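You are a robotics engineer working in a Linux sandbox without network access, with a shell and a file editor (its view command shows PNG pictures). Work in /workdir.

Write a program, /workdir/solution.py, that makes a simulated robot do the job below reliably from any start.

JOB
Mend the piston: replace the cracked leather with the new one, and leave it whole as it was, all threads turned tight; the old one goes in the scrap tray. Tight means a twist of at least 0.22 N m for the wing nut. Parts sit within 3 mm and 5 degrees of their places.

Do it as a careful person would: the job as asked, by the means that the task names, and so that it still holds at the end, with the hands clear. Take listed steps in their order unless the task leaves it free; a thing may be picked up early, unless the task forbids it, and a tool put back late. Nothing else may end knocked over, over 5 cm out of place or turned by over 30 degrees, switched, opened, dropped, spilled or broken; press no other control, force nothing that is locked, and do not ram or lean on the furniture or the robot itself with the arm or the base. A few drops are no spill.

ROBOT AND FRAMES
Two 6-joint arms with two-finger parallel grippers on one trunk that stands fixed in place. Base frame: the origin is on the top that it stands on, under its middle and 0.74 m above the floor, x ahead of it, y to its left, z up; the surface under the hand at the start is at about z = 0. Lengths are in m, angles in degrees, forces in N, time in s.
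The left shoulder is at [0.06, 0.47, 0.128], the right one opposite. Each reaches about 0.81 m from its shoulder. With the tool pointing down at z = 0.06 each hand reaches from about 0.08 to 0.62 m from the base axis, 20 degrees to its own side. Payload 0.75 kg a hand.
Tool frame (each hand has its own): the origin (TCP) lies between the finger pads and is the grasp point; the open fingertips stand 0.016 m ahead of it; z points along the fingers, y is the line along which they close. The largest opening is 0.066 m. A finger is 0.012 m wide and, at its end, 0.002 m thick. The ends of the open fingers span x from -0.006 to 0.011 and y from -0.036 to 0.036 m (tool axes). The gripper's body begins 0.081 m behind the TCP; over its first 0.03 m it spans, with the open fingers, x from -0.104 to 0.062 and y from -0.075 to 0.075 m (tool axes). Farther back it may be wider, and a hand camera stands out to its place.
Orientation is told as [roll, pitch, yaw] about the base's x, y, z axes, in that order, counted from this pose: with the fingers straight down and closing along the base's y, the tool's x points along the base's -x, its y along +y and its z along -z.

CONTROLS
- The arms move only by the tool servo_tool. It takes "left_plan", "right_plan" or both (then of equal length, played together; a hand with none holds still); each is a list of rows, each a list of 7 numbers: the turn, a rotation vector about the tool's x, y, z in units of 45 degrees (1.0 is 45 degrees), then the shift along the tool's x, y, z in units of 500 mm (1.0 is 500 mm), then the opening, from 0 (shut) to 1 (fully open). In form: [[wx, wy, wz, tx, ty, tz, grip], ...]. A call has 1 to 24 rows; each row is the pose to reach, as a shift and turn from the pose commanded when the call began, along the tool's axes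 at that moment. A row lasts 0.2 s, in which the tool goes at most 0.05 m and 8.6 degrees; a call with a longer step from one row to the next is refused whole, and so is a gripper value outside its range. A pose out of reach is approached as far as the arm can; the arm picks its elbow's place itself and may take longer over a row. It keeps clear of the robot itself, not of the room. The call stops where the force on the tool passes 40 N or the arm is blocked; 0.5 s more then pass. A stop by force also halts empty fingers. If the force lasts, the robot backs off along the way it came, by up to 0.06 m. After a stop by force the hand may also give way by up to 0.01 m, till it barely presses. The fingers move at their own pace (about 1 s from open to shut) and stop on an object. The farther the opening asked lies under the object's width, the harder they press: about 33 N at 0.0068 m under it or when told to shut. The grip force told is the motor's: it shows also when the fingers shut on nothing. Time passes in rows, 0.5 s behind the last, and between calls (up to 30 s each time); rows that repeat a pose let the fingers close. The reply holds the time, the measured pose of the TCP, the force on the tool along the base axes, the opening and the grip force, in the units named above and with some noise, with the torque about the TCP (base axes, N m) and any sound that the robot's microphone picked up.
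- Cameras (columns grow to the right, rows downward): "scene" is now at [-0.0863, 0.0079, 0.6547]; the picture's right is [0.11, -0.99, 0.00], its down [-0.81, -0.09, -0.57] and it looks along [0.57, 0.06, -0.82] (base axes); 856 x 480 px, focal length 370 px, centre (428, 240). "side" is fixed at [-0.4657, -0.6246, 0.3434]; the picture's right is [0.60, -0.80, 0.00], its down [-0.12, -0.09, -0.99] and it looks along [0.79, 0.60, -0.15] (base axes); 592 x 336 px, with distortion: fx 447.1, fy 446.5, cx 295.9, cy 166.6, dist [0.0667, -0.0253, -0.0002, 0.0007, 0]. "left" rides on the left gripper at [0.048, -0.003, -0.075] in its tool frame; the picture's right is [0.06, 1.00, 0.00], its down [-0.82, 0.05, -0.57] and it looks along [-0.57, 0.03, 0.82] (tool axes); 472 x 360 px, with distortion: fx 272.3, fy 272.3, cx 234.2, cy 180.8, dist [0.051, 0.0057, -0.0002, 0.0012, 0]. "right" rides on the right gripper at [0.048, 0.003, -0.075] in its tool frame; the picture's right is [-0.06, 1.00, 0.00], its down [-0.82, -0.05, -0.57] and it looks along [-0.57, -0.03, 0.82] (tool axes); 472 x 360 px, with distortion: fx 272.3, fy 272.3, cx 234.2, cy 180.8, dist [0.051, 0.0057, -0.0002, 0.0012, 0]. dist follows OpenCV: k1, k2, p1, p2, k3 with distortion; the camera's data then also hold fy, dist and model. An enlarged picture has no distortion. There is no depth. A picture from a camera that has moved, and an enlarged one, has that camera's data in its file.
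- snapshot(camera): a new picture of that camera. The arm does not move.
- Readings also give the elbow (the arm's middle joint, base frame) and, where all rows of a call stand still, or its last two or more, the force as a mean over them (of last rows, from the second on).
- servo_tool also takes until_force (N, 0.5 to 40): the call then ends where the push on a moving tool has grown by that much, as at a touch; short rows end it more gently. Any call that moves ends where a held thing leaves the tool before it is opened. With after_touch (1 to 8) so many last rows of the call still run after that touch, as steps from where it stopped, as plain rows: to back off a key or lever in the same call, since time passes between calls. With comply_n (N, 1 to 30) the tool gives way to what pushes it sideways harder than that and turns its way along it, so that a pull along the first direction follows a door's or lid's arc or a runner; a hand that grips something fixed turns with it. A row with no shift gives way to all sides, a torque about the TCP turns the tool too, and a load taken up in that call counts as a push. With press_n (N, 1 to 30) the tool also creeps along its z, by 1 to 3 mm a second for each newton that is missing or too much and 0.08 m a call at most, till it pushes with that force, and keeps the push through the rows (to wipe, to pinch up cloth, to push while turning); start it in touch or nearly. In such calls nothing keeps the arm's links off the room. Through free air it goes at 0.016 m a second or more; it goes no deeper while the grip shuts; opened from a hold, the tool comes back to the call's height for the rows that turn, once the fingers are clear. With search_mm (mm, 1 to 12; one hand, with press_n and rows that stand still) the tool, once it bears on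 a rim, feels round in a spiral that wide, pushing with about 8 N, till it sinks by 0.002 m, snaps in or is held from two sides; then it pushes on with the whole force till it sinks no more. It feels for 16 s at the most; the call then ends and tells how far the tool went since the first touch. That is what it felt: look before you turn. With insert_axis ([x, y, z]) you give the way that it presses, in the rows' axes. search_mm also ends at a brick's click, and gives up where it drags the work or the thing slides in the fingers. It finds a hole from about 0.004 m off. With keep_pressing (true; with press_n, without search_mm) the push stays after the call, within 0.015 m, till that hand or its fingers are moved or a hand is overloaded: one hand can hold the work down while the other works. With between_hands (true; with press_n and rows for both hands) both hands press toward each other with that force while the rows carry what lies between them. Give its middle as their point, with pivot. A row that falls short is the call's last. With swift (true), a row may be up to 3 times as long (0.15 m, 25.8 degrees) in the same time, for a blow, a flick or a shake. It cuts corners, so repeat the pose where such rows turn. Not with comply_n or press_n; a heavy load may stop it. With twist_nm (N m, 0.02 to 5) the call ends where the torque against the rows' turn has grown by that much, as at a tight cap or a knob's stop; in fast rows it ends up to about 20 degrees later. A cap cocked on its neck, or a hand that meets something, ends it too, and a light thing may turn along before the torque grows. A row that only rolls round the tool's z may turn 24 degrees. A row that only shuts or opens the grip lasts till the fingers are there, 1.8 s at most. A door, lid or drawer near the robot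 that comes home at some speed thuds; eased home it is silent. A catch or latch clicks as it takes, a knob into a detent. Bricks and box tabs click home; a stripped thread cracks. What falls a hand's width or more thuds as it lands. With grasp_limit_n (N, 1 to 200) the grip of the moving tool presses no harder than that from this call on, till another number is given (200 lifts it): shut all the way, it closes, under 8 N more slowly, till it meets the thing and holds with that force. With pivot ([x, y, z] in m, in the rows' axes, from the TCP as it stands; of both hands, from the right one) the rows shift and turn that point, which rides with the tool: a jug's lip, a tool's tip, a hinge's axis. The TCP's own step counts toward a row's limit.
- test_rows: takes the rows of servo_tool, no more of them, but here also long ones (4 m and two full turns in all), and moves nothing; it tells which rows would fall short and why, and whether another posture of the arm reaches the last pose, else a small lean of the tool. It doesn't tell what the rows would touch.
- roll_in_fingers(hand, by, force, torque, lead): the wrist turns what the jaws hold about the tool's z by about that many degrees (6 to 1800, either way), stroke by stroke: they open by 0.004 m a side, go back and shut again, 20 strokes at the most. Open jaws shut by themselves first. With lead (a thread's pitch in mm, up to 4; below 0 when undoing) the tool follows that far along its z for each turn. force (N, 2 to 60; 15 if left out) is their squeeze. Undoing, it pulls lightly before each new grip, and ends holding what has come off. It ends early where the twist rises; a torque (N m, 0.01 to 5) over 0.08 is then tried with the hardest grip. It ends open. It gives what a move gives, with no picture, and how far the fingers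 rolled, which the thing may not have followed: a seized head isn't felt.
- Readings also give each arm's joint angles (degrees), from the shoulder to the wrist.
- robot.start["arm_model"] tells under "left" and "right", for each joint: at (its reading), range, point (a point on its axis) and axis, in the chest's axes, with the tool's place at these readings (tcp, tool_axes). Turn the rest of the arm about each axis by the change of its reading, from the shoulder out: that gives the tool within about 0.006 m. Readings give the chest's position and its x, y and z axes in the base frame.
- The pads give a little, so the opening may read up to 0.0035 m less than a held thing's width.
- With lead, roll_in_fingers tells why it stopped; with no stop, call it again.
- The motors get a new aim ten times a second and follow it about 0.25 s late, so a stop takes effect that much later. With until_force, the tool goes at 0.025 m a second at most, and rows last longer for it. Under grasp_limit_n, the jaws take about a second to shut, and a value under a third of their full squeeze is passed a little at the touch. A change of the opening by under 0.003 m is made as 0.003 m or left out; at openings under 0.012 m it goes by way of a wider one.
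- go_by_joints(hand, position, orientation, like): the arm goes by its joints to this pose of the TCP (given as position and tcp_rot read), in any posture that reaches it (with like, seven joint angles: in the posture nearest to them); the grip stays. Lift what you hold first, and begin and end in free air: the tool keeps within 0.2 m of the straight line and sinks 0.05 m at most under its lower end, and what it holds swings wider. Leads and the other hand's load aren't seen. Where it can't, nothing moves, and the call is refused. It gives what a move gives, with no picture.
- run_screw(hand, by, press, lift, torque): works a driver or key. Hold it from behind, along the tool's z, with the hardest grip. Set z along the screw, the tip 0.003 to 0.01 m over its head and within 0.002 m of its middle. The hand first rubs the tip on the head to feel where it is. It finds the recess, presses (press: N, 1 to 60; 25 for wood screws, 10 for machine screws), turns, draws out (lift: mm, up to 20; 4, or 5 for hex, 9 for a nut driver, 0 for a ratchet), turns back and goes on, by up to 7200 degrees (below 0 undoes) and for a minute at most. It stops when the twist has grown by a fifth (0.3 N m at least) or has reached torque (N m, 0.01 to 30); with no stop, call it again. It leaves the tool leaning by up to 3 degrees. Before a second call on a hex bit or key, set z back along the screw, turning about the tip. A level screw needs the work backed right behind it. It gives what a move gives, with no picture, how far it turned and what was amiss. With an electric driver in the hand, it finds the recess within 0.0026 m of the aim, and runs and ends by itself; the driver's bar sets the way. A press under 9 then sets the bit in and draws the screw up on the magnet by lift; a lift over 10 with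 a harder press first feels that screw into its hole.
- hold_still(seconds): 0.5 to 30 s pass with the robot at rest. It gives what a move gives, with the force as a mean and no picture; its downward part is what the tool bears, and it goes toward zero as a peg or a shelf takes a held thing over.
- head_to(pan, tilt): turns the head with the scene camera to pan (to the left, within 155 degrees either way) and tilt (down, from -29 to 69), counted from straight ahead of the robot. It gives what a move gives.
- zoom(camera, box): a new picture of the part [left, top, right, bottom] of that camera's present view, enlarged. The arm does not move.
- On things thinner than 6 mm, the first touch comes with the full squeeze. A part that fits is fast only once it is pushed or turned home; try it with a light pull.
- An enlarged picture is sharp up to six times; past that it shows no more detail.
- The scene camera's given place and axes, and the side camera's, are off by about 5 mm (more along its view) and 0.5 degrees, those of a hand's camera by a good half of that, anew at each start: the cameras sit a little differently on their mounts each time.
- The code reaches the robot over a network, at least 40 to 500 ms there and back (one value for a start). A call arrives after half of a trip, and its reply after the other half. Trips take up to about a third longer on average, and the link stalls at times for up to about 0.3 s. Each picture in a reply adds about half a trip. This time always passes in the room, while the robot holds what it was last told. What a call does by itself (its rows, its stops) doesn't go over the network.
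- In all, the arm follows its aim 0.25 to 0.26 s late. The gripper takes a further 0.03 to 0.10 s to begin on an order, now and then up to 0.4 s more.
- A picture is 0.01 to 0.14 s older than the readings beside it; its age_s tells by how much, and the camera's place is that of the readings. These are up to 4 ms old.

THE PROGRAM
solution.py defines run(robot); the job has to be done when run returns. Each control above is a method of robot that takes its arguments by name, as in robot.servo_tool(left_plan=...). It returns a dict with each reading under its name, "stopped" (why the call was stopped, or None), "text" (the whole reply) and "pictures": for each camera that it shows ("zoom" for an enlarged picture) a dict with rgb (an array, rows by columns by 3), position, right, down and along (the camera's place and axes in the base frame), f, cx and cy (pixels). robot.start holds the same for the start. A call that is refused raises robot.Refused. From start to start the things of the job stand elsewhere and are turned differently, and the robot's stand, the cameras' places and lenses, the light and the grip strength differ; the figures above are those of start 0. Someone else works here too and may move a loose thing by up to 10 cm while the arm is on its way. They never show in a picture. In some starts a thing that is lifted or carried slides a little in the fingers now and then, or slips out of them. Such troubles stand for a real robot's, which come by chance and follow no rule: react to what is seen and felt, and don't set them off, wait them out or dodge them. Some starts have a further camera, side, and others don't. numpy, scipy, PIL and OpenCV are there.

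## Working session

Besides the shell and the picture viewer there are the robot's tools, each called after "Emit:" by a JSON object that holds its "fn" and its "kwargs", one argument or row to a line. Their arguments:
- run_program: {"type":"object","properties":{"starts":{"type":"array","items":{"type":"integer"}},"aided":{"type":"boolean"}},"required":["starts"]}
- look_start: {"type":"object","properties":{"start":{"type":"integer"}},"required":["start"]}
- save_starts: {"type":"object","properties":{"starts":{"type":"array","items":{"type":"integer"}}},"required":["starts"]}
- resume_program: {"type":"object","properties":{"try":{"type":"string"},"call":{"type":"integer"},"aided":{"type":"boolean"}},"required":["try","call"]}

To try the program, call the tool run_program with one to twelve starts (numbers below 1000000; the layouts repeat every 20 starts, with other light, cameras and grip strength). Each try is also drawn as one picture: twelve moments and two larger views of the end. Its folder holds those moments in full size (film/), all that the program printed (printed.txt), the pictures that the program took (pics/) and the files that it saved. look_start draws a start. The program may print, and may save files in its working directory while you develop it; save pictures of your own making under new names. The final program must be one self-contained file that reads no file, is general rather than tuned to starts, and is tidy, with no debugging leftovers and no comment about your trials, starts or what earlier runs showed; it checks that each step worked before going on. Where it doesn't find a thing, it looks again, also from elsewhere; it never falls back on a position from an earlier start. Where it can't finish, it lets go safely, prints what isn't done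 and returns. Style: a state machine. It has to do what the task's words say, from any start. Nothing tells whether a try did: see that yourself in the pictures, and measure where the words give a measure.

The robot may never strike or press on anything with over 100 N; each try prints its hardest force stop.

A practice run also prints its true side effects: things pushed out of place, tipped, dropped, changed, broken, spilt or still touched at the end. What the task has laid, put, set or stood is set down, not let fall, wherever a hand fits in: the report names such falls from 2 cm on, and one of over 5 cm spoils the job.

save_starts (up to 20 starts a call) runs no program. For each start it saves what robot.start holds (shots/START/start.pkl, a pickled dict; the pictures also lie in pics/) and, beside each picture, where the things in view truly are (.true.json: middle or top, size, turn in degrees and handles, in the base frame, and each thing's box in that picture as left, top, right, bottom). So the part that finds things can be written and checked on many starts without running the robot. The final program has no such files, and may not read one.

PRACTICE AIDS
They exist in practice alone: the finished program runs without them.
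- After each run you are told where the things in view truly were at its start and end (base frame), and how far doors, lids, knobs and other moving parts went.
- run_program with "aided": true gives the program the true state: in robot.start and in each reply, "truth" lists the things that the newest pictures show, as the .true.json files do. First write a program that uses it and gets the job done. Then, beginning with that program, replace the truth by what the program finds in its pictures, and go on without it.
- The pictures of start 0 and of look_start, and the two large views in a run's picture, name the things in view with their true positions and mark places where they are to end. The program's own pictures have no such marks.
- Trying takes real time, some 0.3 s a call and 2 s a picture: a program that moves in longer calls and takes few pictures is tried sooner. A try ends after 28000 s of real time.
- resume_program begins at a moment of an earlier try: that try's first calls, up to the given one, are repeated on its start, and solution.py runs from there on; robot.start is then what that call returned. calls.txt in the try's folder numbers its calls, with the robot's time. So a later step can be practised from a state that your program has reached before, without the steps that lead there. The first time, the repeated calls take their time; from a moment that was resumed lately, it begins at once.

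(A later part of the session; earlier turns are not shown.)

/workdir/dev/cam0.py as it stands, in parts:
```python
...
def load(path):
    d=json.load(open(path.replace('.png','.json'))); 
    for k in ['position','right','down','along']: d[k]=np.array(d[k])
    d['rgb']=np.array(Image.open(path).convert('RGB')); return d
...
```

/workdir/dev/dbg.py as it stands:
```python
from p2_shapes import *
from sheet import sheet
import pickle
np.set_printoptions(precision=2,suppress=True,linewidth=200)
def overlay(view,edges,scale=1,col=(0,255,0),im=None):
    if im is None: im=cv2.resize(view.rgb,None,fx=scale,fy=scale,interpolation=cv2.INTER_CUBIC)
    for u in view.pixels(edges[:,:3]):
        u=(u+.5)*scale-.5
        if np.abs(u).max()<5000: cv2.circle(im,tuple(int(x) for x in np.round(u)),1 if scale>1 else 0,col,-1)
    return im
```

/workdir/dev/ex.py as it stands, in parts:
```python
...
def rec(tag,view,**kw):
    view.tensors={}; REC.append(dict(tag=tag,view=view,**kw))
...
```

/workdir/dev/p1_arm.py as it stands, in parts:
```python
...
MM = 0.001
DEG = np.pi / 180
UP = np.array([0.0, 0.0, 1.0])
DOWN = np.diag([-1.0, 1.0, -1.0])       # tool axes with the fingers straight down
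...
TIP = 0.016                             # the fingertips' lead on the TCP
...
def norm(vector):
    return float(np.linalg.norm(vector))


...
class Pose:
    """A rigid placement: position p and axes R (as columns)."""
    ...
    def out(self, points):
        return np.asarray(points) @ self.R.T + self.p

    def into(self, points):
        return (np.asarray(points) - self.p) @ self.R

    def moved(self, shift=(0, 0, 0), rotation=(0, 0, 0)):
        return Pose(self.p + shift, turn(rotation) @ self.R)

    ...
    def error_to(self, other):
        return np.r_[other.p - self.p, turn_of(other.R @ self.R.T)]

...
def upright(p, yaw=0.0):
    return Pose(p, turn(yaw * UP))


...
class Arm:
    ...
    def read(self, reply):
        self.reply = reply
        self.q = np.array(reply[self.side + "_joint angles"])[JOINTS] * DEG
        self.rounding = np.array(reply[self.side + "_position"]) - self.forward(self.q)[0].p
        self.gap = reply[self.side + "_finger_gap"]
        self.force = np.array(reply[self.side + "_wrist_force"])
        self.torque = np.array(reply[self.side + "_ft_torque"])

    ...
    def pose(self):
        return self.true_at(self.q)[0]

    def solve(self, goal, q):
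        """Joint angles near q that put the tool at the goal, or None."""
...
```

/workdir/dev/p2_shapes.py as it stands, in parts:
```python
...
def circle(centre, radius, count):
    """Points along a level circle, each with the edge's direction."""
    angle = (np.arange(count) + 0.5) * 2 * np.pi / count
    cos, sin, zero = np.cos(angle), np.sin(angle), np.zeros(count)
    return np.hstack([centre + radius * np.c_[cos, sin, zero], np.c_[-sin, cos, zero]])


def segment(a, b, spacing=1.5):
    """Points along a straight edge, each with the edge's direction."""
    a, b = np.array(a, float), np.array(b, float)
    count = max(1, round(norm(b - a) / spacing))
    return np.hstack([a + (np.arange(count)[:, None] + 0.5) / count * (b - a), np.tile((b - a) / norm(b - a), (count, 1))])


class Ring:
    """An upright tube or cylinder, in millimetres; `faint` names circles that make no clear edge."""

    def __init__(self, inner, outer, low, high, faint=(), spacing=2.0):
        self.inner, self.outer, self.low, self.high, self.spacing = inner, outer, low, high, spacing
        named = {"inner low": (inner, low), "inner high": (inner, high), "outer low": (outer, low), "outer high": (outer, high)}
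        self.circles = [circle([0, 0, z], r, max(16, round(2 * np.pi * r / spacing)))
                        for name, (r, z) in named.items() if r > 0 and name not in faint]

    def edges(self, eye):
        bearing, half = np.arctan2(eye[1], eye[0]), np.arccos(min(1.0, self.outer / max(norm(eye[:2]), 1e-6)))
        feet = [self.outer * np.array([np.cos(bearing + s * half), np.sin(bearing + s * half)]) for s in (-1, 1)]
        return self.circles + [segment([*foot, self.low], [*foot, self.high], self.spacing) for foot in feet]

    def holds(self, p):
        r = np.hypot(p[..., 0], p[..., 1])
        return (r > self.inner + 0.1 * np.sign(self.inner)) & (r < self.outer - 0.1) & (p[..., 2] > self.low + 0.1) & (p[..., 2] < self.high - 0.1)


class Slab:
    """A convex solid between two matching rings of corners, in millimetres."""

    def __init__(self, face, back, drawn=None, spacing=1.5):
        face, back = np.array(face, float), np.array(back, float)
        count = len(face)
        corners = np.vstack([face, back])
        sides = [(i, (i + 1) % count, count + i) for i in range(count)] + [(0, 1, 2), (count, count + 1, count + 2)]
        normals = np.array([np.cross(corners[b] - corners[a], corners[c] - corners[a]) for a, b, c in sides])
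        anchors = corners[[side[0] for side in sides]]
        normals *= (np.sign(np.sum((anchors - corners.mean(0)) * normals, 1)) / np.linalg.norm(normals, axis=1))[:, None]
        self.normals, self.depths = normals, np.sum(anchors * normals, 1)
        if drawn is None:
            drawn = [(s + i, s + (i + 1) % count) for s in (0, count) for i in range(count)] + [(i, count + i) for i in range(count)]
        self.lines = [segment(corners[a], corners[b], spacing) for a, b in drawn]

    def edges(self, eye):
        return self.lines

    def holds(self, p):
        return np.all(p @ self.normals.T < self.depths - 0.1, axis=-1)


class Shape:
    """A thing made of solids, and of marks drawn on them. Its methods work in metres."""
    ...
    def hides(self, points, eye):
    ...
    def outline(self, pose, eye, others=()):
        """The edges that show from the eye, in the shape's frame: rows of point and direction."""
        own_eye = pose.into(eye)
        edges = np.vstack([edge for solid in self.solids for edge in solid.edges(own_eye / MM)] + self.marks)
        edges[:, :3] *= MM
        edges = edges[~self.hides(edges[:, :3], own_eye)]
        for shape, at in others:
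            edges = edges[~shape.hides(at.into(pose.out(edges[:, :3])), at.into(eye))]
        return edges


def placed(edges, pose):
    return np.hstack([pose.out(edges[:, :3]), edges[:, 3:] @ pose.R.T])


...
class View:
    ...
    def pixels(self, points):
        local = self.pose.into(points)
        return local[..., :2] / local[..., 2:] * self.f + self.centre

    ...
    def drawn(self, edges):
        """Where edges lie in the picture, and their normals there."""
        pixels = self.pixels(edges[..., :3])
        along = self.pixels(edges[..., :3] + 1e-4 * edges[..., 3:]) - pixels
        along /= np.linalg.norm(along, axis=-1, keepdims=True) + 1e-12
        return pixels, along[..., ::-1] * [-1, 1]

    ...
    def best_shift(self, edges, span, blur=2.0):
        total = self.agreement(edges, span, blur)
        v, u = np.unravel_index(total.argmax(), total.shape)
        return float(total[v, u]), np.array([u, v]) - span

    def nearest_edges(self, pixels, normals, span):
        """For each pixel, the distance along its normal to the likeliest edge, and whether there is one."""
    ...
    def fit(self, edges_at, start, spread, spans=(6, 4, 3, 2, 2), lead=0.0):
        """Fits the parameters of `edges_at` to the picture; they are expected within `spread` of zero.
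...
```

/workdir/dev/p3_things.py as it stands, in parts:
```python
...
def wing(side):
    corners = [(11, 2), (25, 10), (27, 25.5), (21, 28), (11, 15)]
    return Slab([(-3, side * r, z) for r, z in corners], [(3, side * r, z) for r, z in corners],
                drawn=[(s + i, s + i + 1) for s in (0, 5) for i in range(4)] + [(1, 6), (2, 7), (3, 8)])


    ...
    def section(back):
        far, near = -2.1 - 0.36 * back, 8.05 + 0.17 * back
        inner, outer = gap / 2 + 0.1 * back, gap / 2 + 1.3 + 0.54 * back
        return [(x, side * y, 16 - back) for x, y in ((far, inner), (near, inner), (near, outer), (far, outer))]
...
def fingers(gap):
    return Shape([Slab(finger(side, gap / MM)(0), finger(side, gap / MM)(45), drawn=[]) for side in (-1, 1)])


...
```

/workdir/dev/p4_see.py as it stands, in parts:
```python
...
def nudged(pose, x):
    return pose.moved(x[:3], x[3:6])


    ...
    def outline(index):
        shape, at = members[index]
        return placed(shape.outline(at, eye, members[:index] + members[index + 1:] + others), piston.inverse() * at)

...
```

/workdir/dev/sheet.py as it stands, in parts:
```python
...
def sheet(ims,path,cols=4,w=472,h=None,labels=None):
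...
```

View /workdir/pics/b.png

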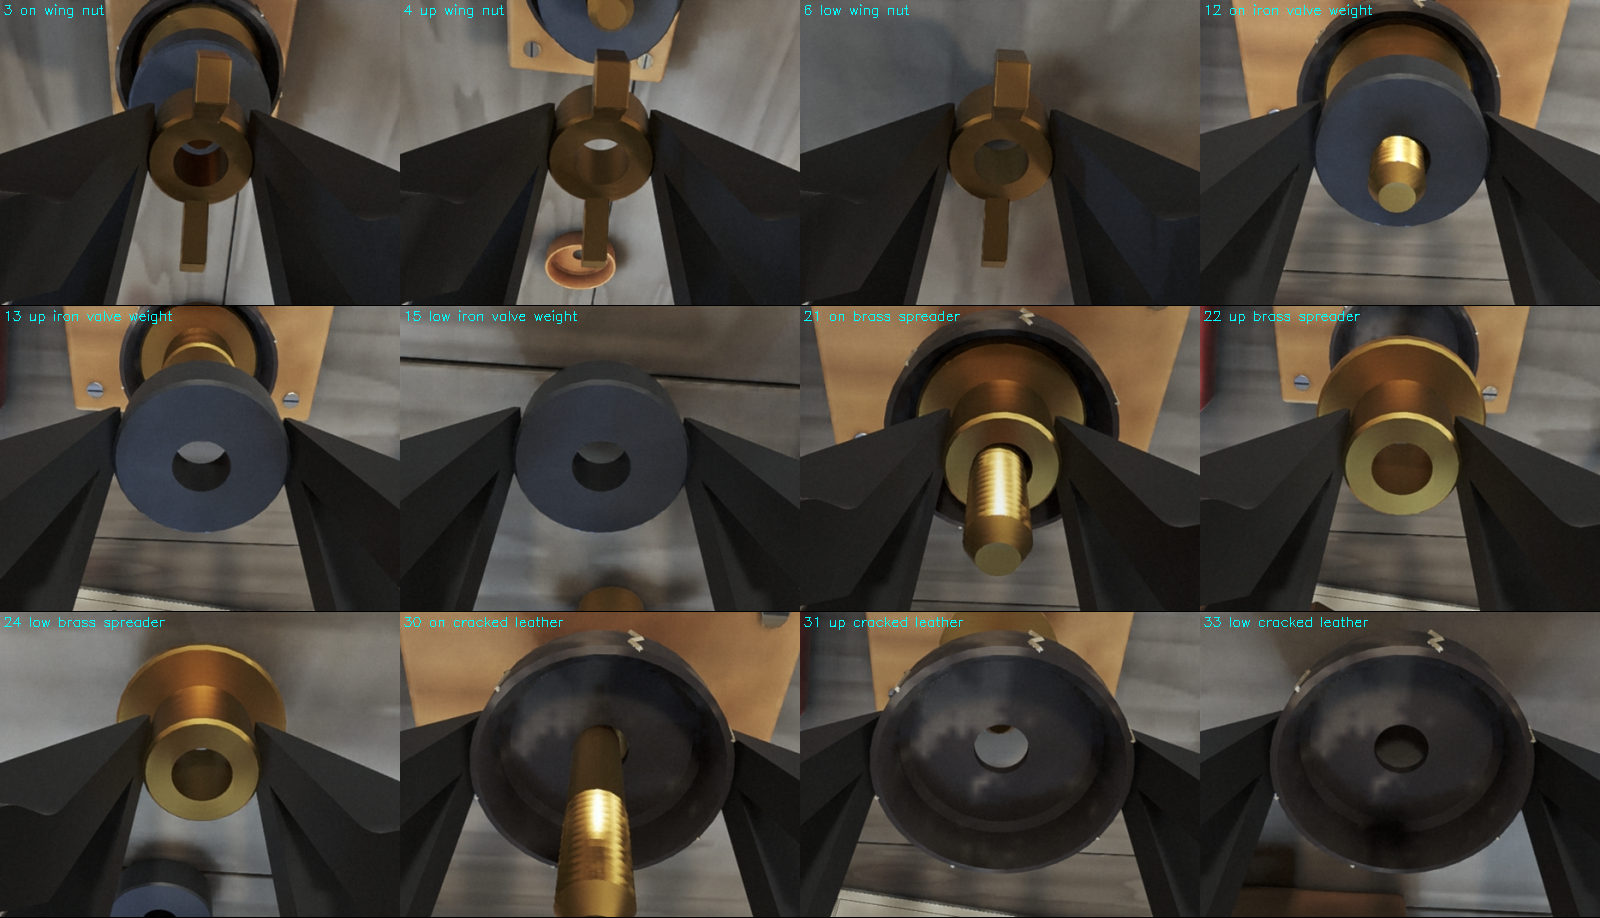

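View /workdir/pics/c.png

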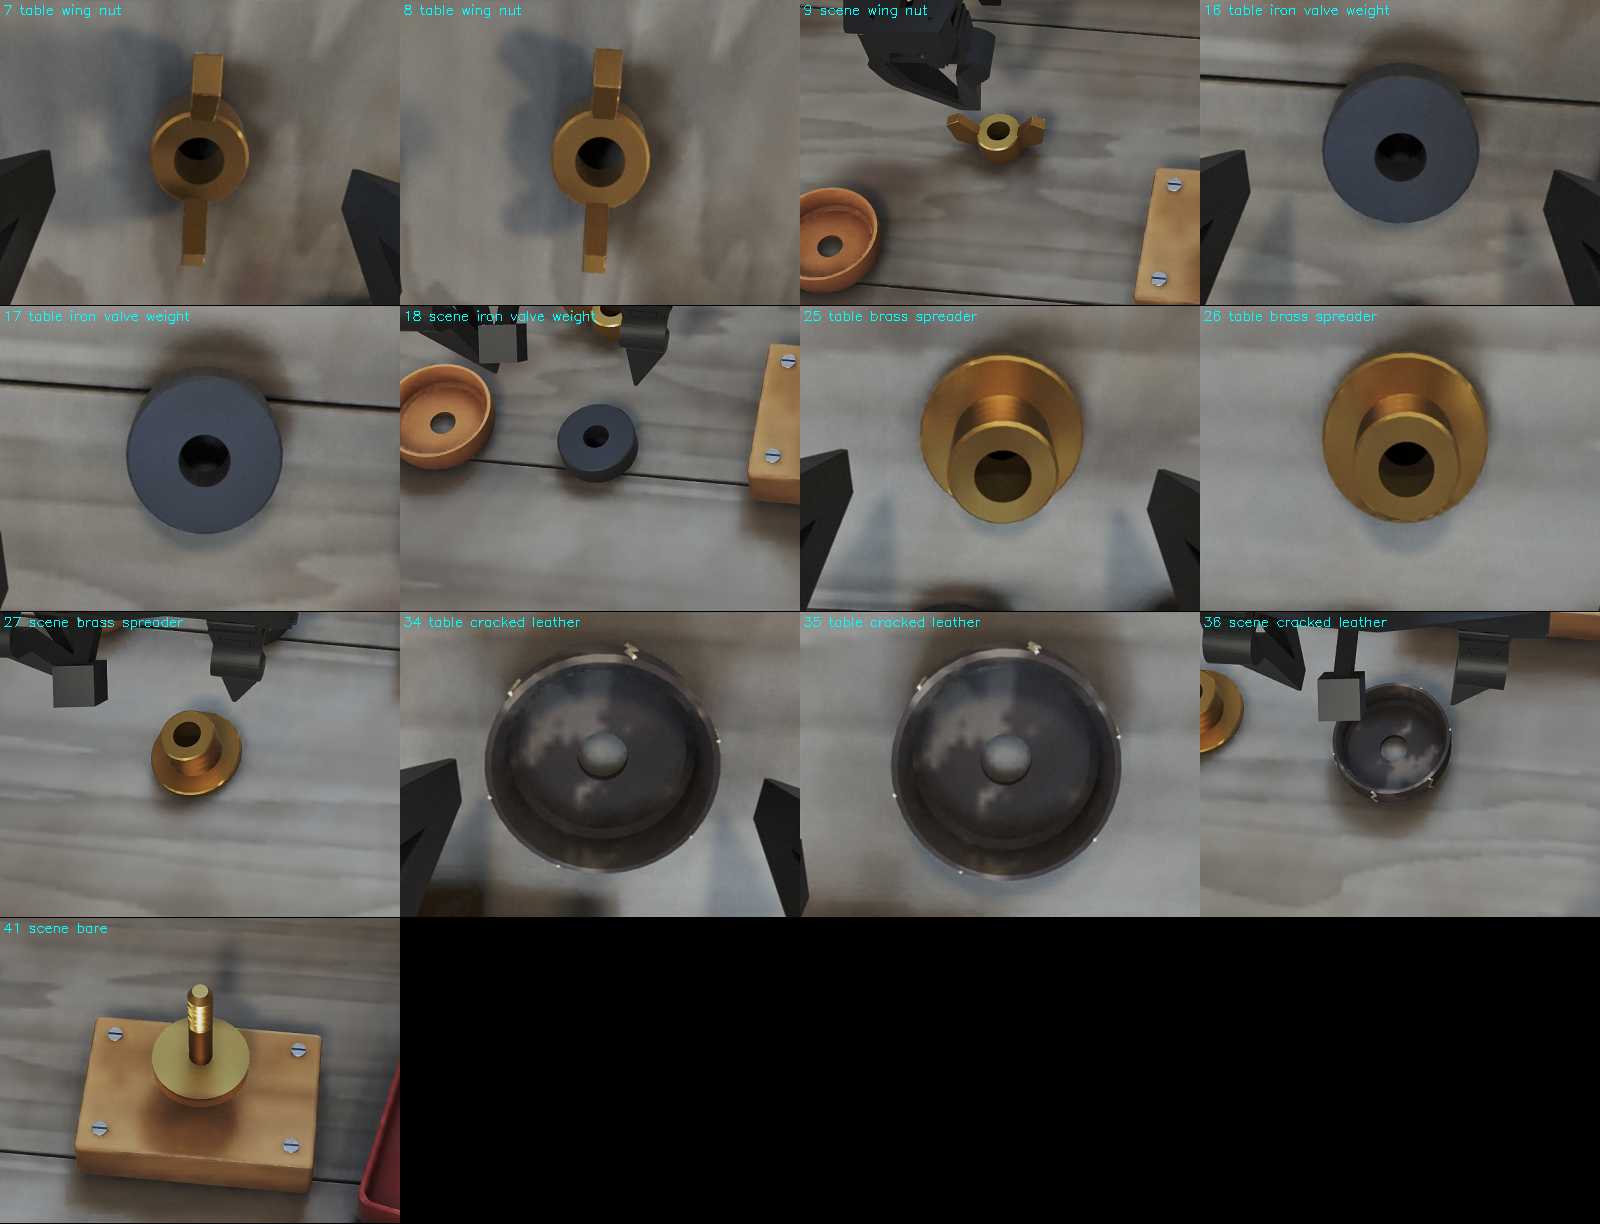

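View /workdir/pics/a.png

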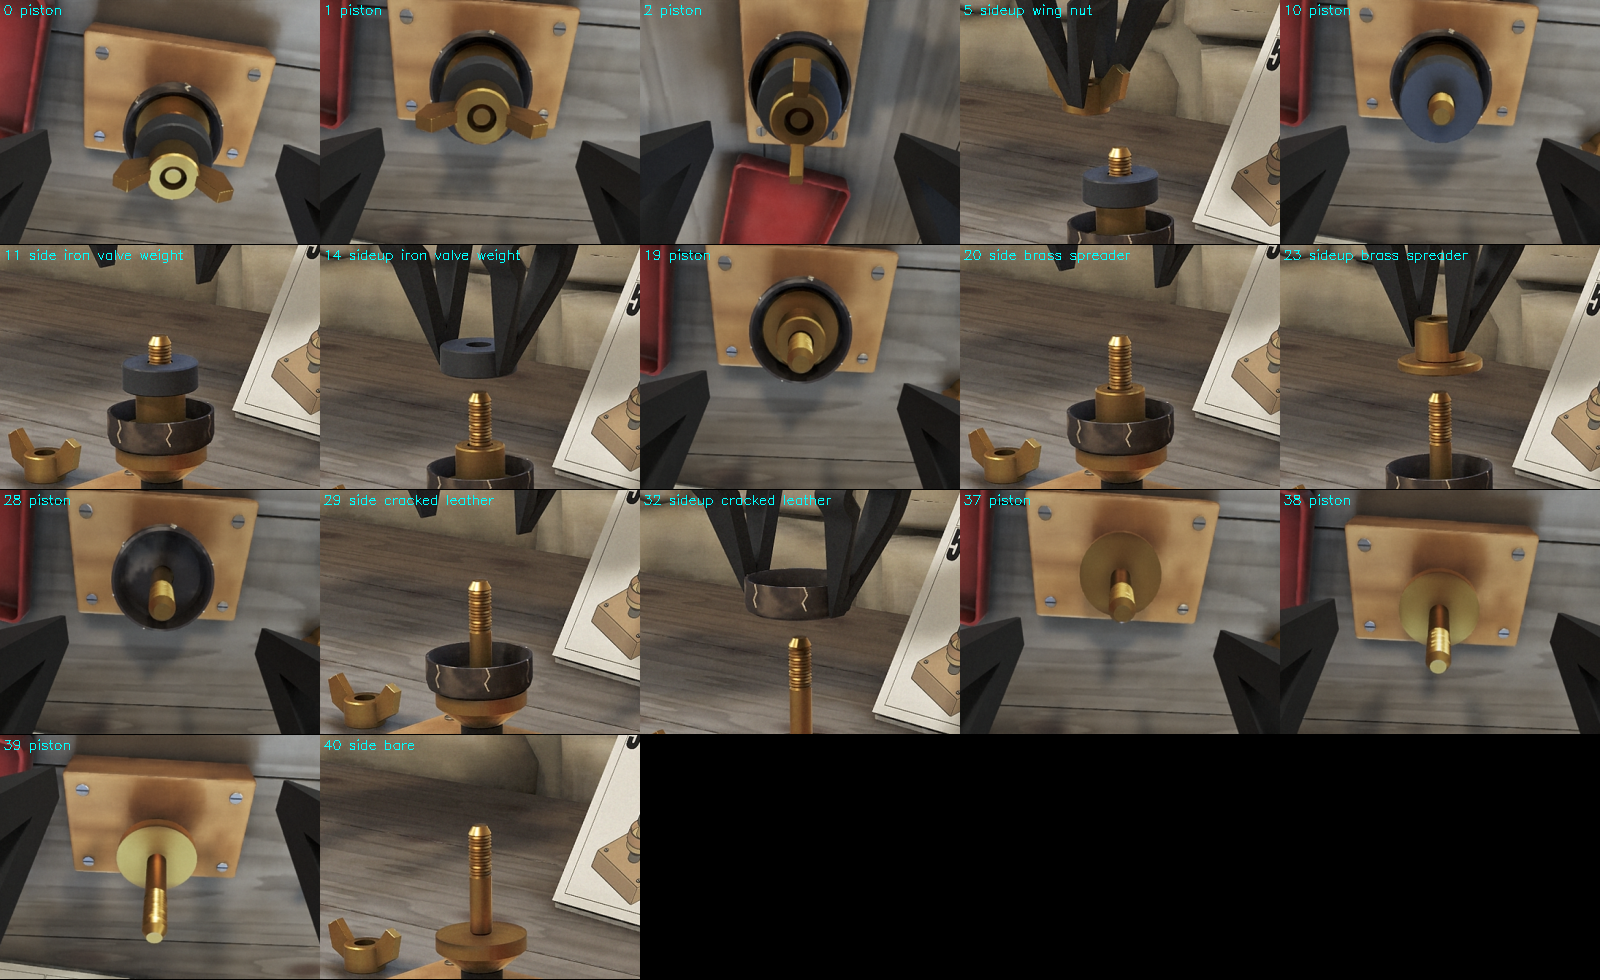

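```bash
cd /workdir/dev; cat > an7.py <<'E'
from ex import *
R=pickle.load(open('../runs/009_start0/rec.pkl','rb'))
SH={'wing nut':NUT,'iron valve weight':WEIGHT,'brass spreader':SPREADER,'cracked leather':CUP}
ims=[]
for i,r in enumerate(R):
    if not r['tag'].startswith('table'): continue
    v=r['view']; sh=SH[r['tag'][6:]]
    p=upright([*r['at'],0],-90*DEG*0)
    best=None
    for yaw in (range(0,180,10) if sh is NUT else [0]):
        q=upright(p.p,yaw*DEG); e=placed(sh.outline(q,v.pose.p),q); s,d=v.best_shift(e,70)
        if best is None or s>best[0]: best=(s,d,q)
    s,d,q=best; o=sh.outline(q,v.pose.p)
    x,b=v.fit(lambda x:placed(o,nudged(q,x)),np.zeros(6),np.r_[[10*MM]*3,1*DEG,1*DEG,5*DEG],(6,4,3,2),d)
    q=nudged(q,x); o=sh.outline(q,v.pose.p)
    x,b=v.fit(lambda x:placed(o,nudged(q,x)),np.zeros(6),np.r_[[10*MM]*3,1*DEG,1*DEG,5*DEG],(3,2,2))
    q=nudged(q,x); print(i,r['tag'],round(s,2),(q.p-p.p)*1e3,q.lean/DEG,b.mean())
    ims.append(overlay(v,placed(o,q),2)[:,150:-150])
sheet(ims[::2]+ims[1::2],'../pics/a.png',cols=4,w=480)
E
python3 an7.py
```

```text
7 table wing nut 0.51 [1.17 1.51 1.02] 0.717347858687663 0.6113074204946997
8 table wing nut 0.54 [0.42 1.78 4.33] 1.368580043841476 0.7302158273381295
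16 table iron valve weight 0.83 [ 0.77  0.3  -1.75] 0.4181703259231958 0.8160919540229885
17 table iron valve weight 0.84 [ 0.87  1.27 -1.68] 0.6868042293797665 0.8571428571428571
25 table brass spreader 0.88 [-1.46  0.44 -1.94] 0.5167497206204543 0.788546255506608
26 table brass spreader 0.86 [-0.65  1.58 -1.85] 0.2596101916235491 0.8114754098360656
34 table cracked leather 0.66 [0.15 0.41 2.64] 1.6141064674349452 0.6642066420664207
35 table cracked leather 0.76 [0.7  1.15 3.22] 1.4847282580038603 0.6838235294117647
```

View /workdir/pics/a.png

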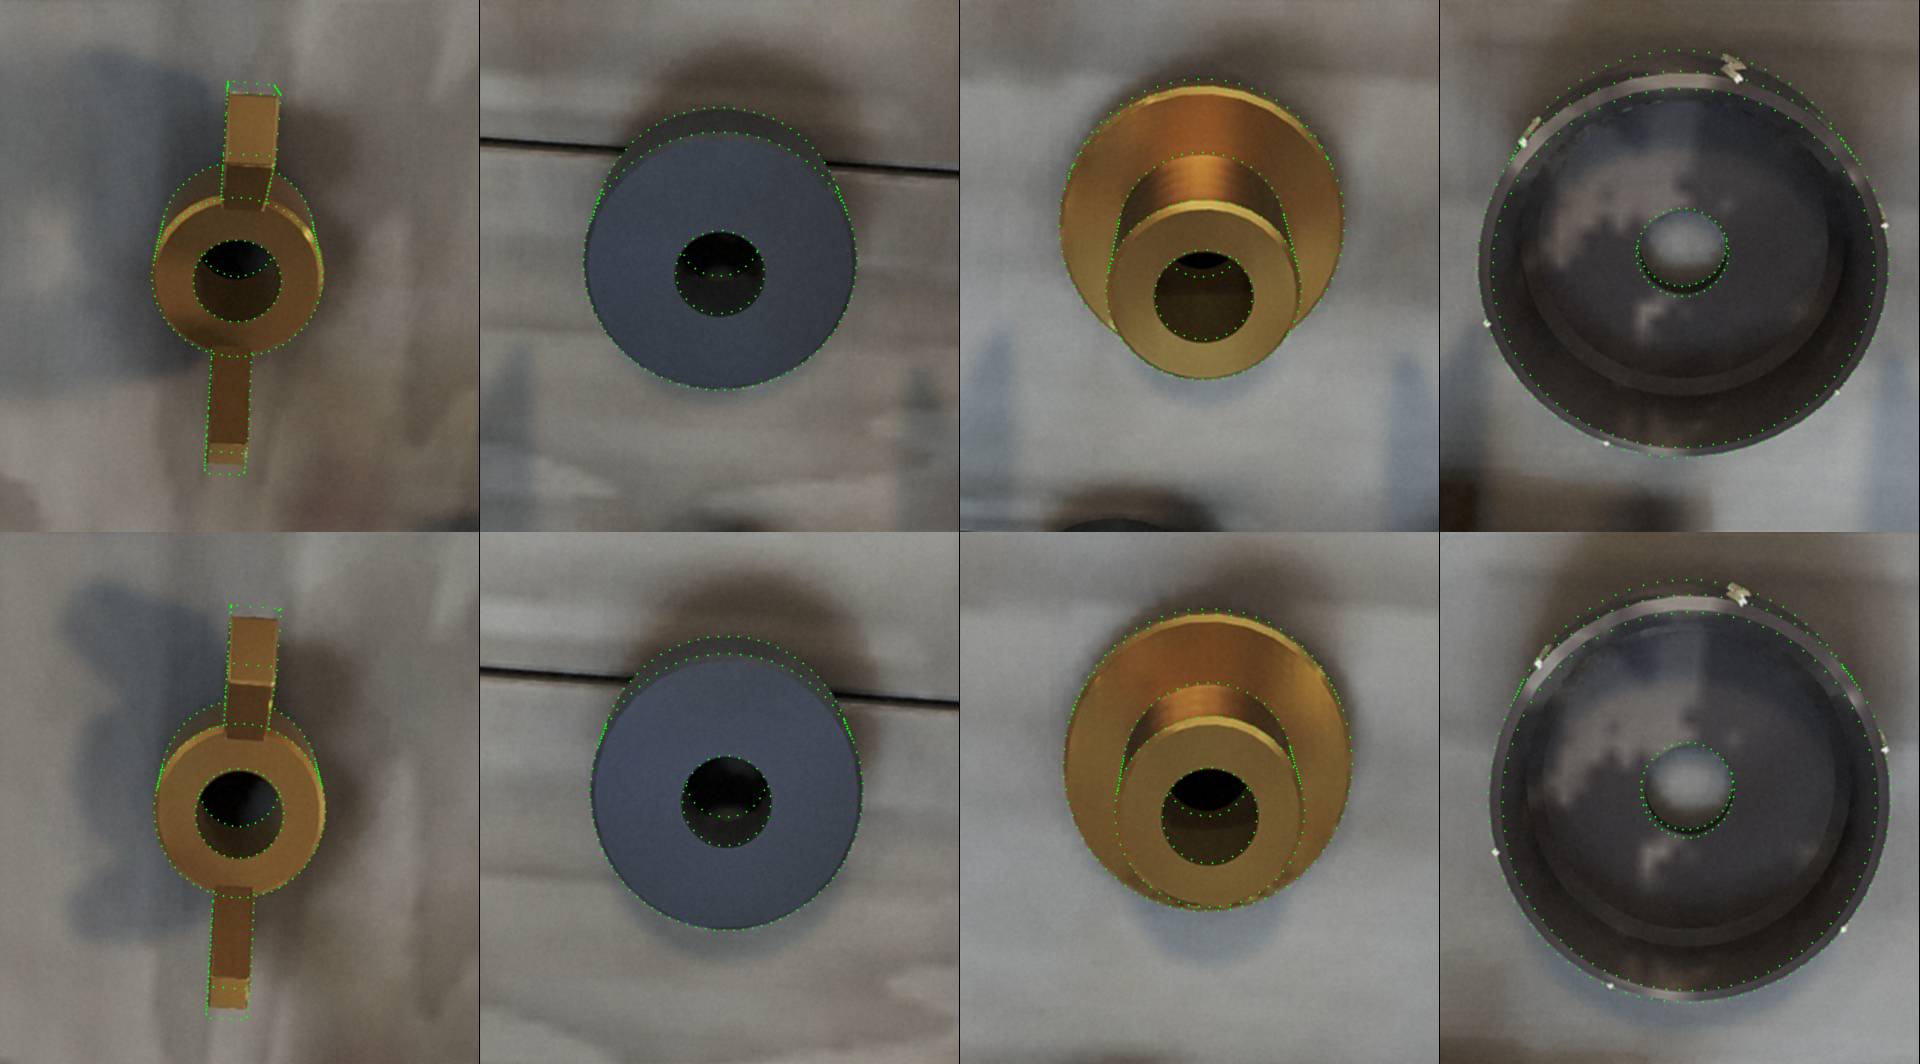

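```bash
cd /workdir/dev; cat > an8.py <<'E'
from ex import *
R=pickle.load(open('../runs/009_start0/rec.pkl','rb'))
def crop(i,x0,y0,x1,y1): return cv2.resize(R[i]['view'].rgb[y0:y1,x0:x1],None,fx=4,fy=4,interpolation=cv2.INTER_CUBIC)
print(R[40]['view'].rgb.shape,R[9]['view'].rgb.shape)
sheet([crop(40,70,230,200,336),crop(9,320,140,530,300),crop(1,110,110,370,260),crop(23,220,80,380,200),crop(40,230,90,370,330),crop(14,220,110,370,230)],'../pics/a.png',cols=3,w=560,h=440)
E
python3 an8.py
```

```text
(335, 592, 3) (480, 856, 3)
```

View /workdir/pics/a.png

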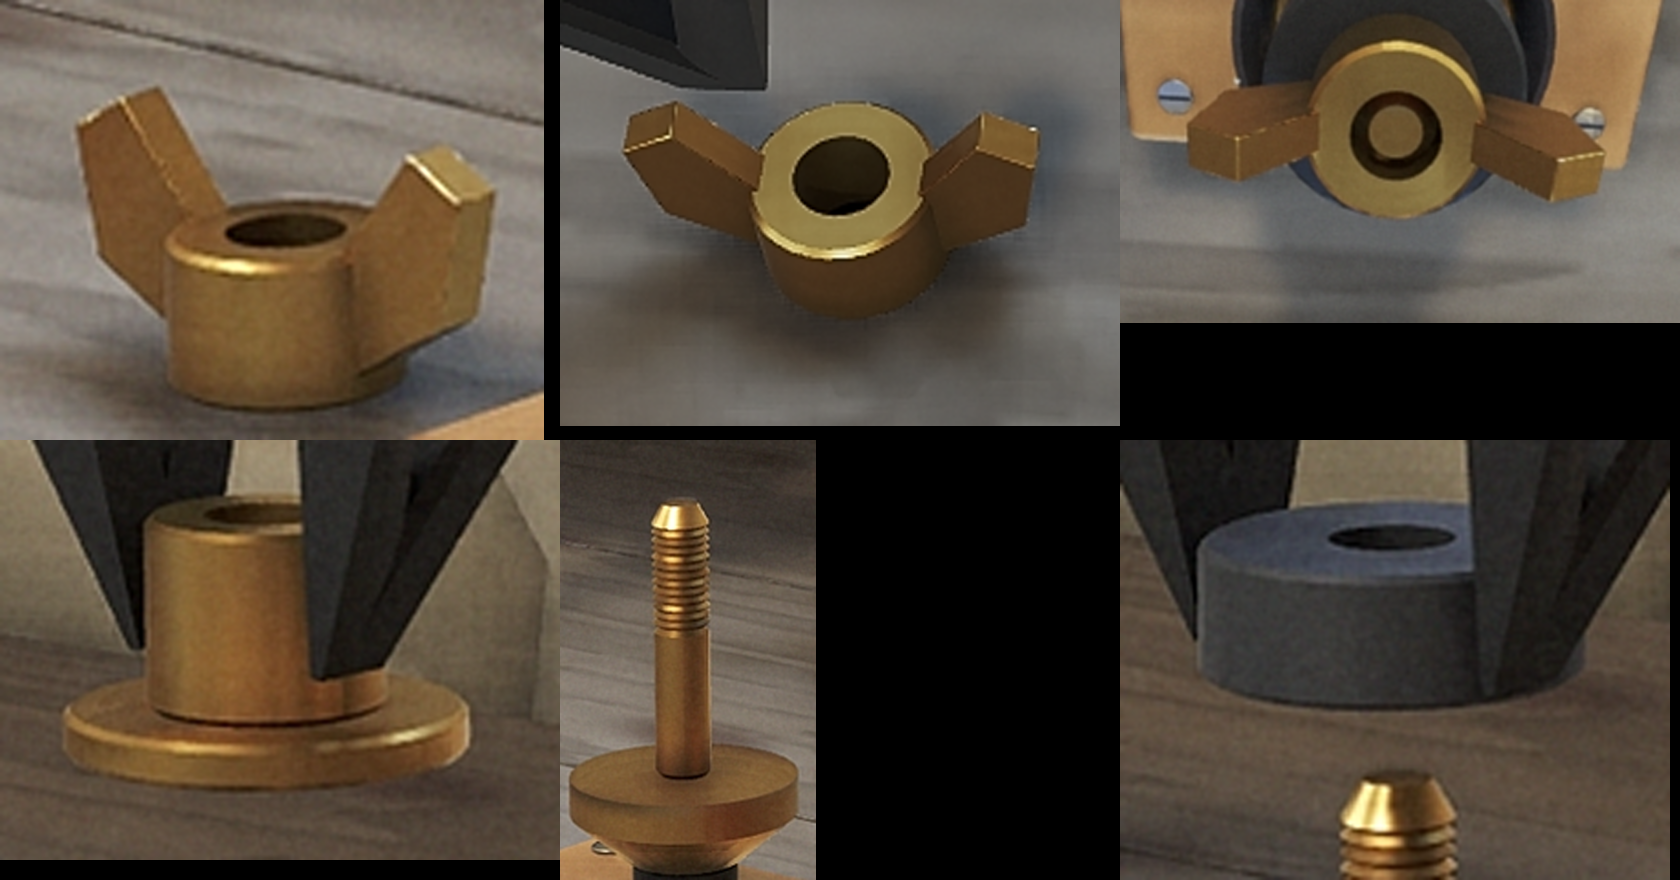

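```bash
cd /workdir/dev; python3 - <<'E'
import re
s=open('p2_shapes.py').read()
a=s.index('class Ring:'); b=s.index('class Slab:')
s=s[:a]+'''class Lathe:
    """An upright round solid from its profile of (radius, height) in millimetres.

    A corner with a third entry makes no clear edge in a picture.
    """

    def __init__(self, profile, spacing=1.5):
        corners = np.array([corner[:2] for corner in profile], float)
        self.spacing = spacing
        self.circles = [circle([0, 0, corner[1]], corner[0], max(16, round(2 * np.pi * corner[0] / spacing)))
                        for corner in profile if len(corner) == 2 and corner[0] > 0]
        self.walls = [(a[0], a[1], b[1]) for a, b in zip(corners, corners[1:]) if a[0] == b[0] and b[1] > a[1]]
        self.section = np.zeros((1300, 320), np.uint8)
        cv2.fillPoly(self.section, [np.round(corners * 10 + [0, 10]).astype(np.int32)], 1)
        self.section = cv2.erode(self.section, np.ones((3, 3), np.uint8)).astype(bool)

    def edges(self, eye):
        bearing, lines = np.arctan2(eye[1], eye[0]), []
        for radius, low, high in self.walls:
            half = np.arccos(min(1.0, radius / max(norm(eye[:2]), 1e-6)))
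            for angle in (bearing - half, bearing + half):
                foot = radius * np.array([np.cos(angle), np.sin(angle)])
                lines.append(segment([*foot, low], [*foot, high], self.spacing))
        return self.circles + lines

    def holds(self, p):
        rows = np.clip(p[..., 2] * 10 + 10.5, 0, self.section.shape[0] - 1).astype(int)
        columns = np.minimum(np.hypot(p[..., 0], p[..., 1]) * 10 + 0.5, self.section.shape[1] - 1).astype(int)
        return self.section[rows, columns]


'''+s[b:]
s=s.replace('''        own_eye = pose.into(eye)
        edges = np.vstack([edge for solid in self.solids for edge in solid.edges(own_eye / MM)] + self.marks)
        edges[:, :3] *= MM
''','''        own_eye = pose.into(eye)
        edges = np.vstack([edge for solid in self.solids for edge in solid.edges(own_eye / MM)] + self.marks)
        edges[:, :3] *= MM
''')
open('p2_shapes.py','w').write(s)
s=open('p3_things.py').read()
a=s.index('ROD = ')
s=s[:a]+'''SOFT = "soft"
ROD = Shape([Lathe([(0, 30), (11, 30, SOFT), (11, 46, SOFT), (20, 54, SOFT), (24, 54), (24, 62), (6, 62, SOFT), (6, 116, SOFT), (3.7, 120), (0, 120)], 2.0)])
CUP = Shape([Lathe([(7, 0), (25, 0, SOFT), (28, 3, SOFT), (28, 18), (26, 18), (25.5, 6, SOFT), (23, 4, SOFT), (7, 4)])])
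SPREADER = Shape([Lathe([(6.5, 0), (21.2, 0, SOFT), (22, 0.8), (22, 4.2), (21.2, 5), (13, 5), (13, 25.2), (12.2, 26), (6.5, 26)])])
WEIGHT = Shape([Lathe([(6.5, 0), (19.2, 0, SOFT), (20, 0.8), (20, 13.2), (19.2, 14), (6.5, 14)])])
NUT = Shape([Lathe([(6.2, 0), (11.2, 0, SOFT), (12, 0.8), (12, 15.2), (11.2, 16), (6.2, 16)], 1.2), wing(-1), wing(1)])
'''
open('p3_things.py','w').write(s)
E
cat > ba.py <<'E'
from ex import *
import sys
R=pickle.load(open('../runs/009_start0/rec.pkl','rb'))
S=SOFT
def wg(side,c,t):
    return Slab([(-t, side * r, z) for r, z in c], [(t, side * r, z) for r, z in c],drawn=[(s + i, s + i + 1) for s in (0, 5) for i in range(4)] + [(1, 6), (2, 7), (3, 8)])
def nut(d):
    h,b,z0,r1,z1,r2,z2,r3,z3,r4,t=d
    c=[(11,z0),(r1,z1),(r2,z2),(r3,z3),(r4,15.5)]
    return Shape([Lathe([(h, 0), (12-b, 0, S), (12, b), (12, 16-b), (12-b, 16), (h, 16)], 1.2), wg(-1,c,t), wg(1,c,t)])
def weight(d):
    h,b=d; return Shape([Lathe([(h, 0), (20-b, 0, S), (20, b), (20, 14-b), (20-b, 14), (h, 14)])])
def spreader(d):
    h,b,f,r=d; return Shape([Lathe([(h, 0), (22-b, 0, S), (22, b), (22, f-b), (22-b, f), (r, f), (r, 26-b), (r-b, 26), (h, 26)])])
def cup(d):
    h,f,ri,zb,r2,z2=d; return Shape([Lathe([(h, 0), (25, 0, S), (28, zb), (28, 18), (ri, 18), (r2, z2), (23, f, S), (h, f)])])
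def alledges(sh,eye):
    e=np.vstack([e for s in sh.solids for e in s.edges(eye/MM)]); e[:,:3]*=MM; return e
def run(mk,d0,items,tagn):
    d=np.array(d0,float); views=[]
    for i,q,span in items:
        v=R[i]['view']; sh=mk(d); oth=[(fingers(R[i]['gap']),v.hand)] if 'gap' in R[i] else []
        best=None
        for yaw in (range(0,180,6) if mk is nut else [0]):
            q1=q.moved(rotation=yaw*DEG*UP); e=placed(sh.outline(q1,v.pose.p,oth),q1); s,dd=v.best_shift(e,span)
            if best is None or s>best[0]: best=(s,dd,q1)
        s,dd,q=best; o=sh.outline(q,v.pose.p,oth)
        x,b=v.fit(lambda x:placed(o,nudged(q,x)),np.zeros(6),np.r_[[10*MM]*3,1*DEG,1*DEG,5*DEG],(6,4,3,2),dd)
        views.append([v,nudged(q,x),oth,q])
    for it,span in enumerate((6,5,4,3,3,2,2,2)):
        sh=mk(d); shs=[mk(d+1e-5*u) for u in np.eye(len(d))]; n=len(d); N=n+6*len(views); H=np.zeros((N,N)); g=np.zeros(N)
        H[:n,:n]+=np.eye(n)/2**2*10; g[:n]+=(np.array(d0)-d)/2**2*10
        for k,(v,q,oth,q0) in enumerate(views):
            eye=q.into(v.pose.p); E=alledges(sh,eye); vis=~sh.hides(E[:,:3],eye)
            for s_,at in oth: vis&=~s_.hides(at.into(q.out(E[:,:3])),at.into(v.pose.p))
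            px,nm=v.drawn(placed(E[vis],q)); dist,found=v.nearest_edges(px,nm,span)
            J=np.zeros((len(px),N))
            for j,s2 in enumerate(shs):
                E2=alledges(s2,eye)
                if len(E2)==len(E): J[:,j]=((v.pixels(q.out(E2[vis,:3]))-px)*nm).sum(1)/1e-5
            for j,u in enumerate(np.eye(6)): J[:,n+6*k+j]=((v.pixels(nudged(q,u*1e-6).out(E[vis,:3]))-px)*nm).sum(1)/1e-6
            w=found/(1+(dist/(span/4))**2); H+=(J.T*w)@J; g+=(J.T*w)@dist
            sp=np.r_[[10*MM]*3,1*DEG,1*DEG,50*DEG]; sl=slice(n+6*k,n+6*k+6); H[sl,sl]+=np.diag(4/sp**2); g[sl]+=4*q.error_to(q0)/sp**2
        x=np.linalg.solve(H,g); d+=x[:n]
        for k,w in enumerate(views): w[1]=nudged(w[1],x[n+6*k:n+6*k+6])
    print(tagn,d); ims=[]
    for (i,_,_),(v,q,oth,q0) in zip(items,views):
        print('  ',i,R[i]['tag'],(q.p-q0.p)*1e3,round(q.lean/DEG,1),v.hand.into(q.p)*1e3 if 'gap' in R[i] else '')
        e=placed(mk(d).outline(q,v.pose.p,oth),q); u=v.pixels(e[:,:3]); c=(u.max(0)+u.min(0))/2; r=(u.max(0)-u.min(0)).max()/2+8; s=int(np.ceil(240/r))
        im=overlay(v,e,s); im=cv2.copyMakeBorder(im,500,500,500,500,0); a=((c-r)*s+500).astype(int); ims.append(im[a[1]:a[1]+int(2*r*s),a[0]:a[0]+int(2*r*s)])
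    return ims
def held_(i,tip): 
    h=R[i]['view'].hand; return (i,Pose(h.out([0,0,TIP+tip]),h.R@DOWN),30)
def tab(i,at,span=70): return (i,upright([*at,0]),span)
ims=[]
ims+=run(nut,[6.2,.8,2,23,10,25.5,25,20,28,10.5,3],[tab(7,[.33,.2]),tab(8,[.33,.2]),tab(9,[.33,.2]),tab(40,[.33,.2]),held_(4,.0035),held_(6,.0035)],'nut')[::1]
ims+=run(weight,[6.5,.8],[tab(16,[.25,.19]),tab(17,[.25,.19]),tab(18,[.25,.19]),held_(13,.003),held_(15,.003)],'weight')[::3]
ims+=run(spreader,[6.5,.8,5,13],[tab(25,[.17,.2]),tab(26,[.17,.2]),tab(27,[.17,.2]),held_(22,.012),held_(24,.012)],'spreader')[::3]
ims+=run(cup,[7,4,26,3,24.5,6],[tab(34,[.16,.1]),tab(35,[.16,.1]),held_(31,.005),held_(33,.005)],'cup')[::2]
sheet(ims,'../pics/a.png',cols=4,w=440)
E
python3 ba.py
```

```text
nut [ 6.05  0.79  2.99 23.23 10.32 25.87 23.57 19.17 27.64 10.05  2.86]
   7 table wing nut [1.36 0.75 3.08] 0.6 
   8 table wing nut [0.53 1.44 5.39] 0.5 
   9 scene wing nut [-2.37 -2.31 20.1 ] 0.8 
   40 side bare [-2.92 -2.41 -0.12] 0.5 
   4 up wing nut [ 0.44 -1.99  1.02] 5.4 [ 1.9  -0.29 18.28]
   6 low wing nut [ 0.   -1.05  1.4 ] 2.4 [ 1.05  0.07 18.1 ]
weight [6.6  0.81]
   16 table iron valve weight [ 0.61  0.26 -0.75] 0.1 
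   17 table iron valve weight [ 0.67  1.3  -0.77] 0.1 
   18 scene iron valve weight [9.1  3.96 3.41] 0.4 
   13 up iron valve weight [0.24 0.11 1.08] 0.4 [-0.24  0.12 17.92]
   15 low iron valve weight [0.26 0.16 1.09] 0.5 [-0.26  0.15 17.91]
spreader [ 6.6   0.82  4.98 13.01]
   25 table brass spreader [-1.45  0.43 -1.17] 0.5 
   26 table brass spreader [-0.56  1.57 -0.87] 0.6 
   27 scene brass spreader [8.35 5.18 2.35] 0.6 
   22 up brass spreader [-0.9   0.14  1.48] 0.3 [ 0.91  0.14 26.52]
   24 low brass spreader [-0.89  0.15  1.53] 1.3 [ 0.88  0.12 26.47]
cup [ 6.71  3.78 26.45  4.97 24.18  5.97]
   34 table cracked leather [0.2  0.59 2.26] 0.6 
   35 table cracked leather [0.94 1.48 2.22] 0.7 
   31 up cracked leather [-0.4   0.16  3.36] 0.2 [ 0.41  0.16 17.65]
   33 low cracked leather [-0.42  0.21  3.34] 1.0 [ 0.39  0.18 17.66]
```

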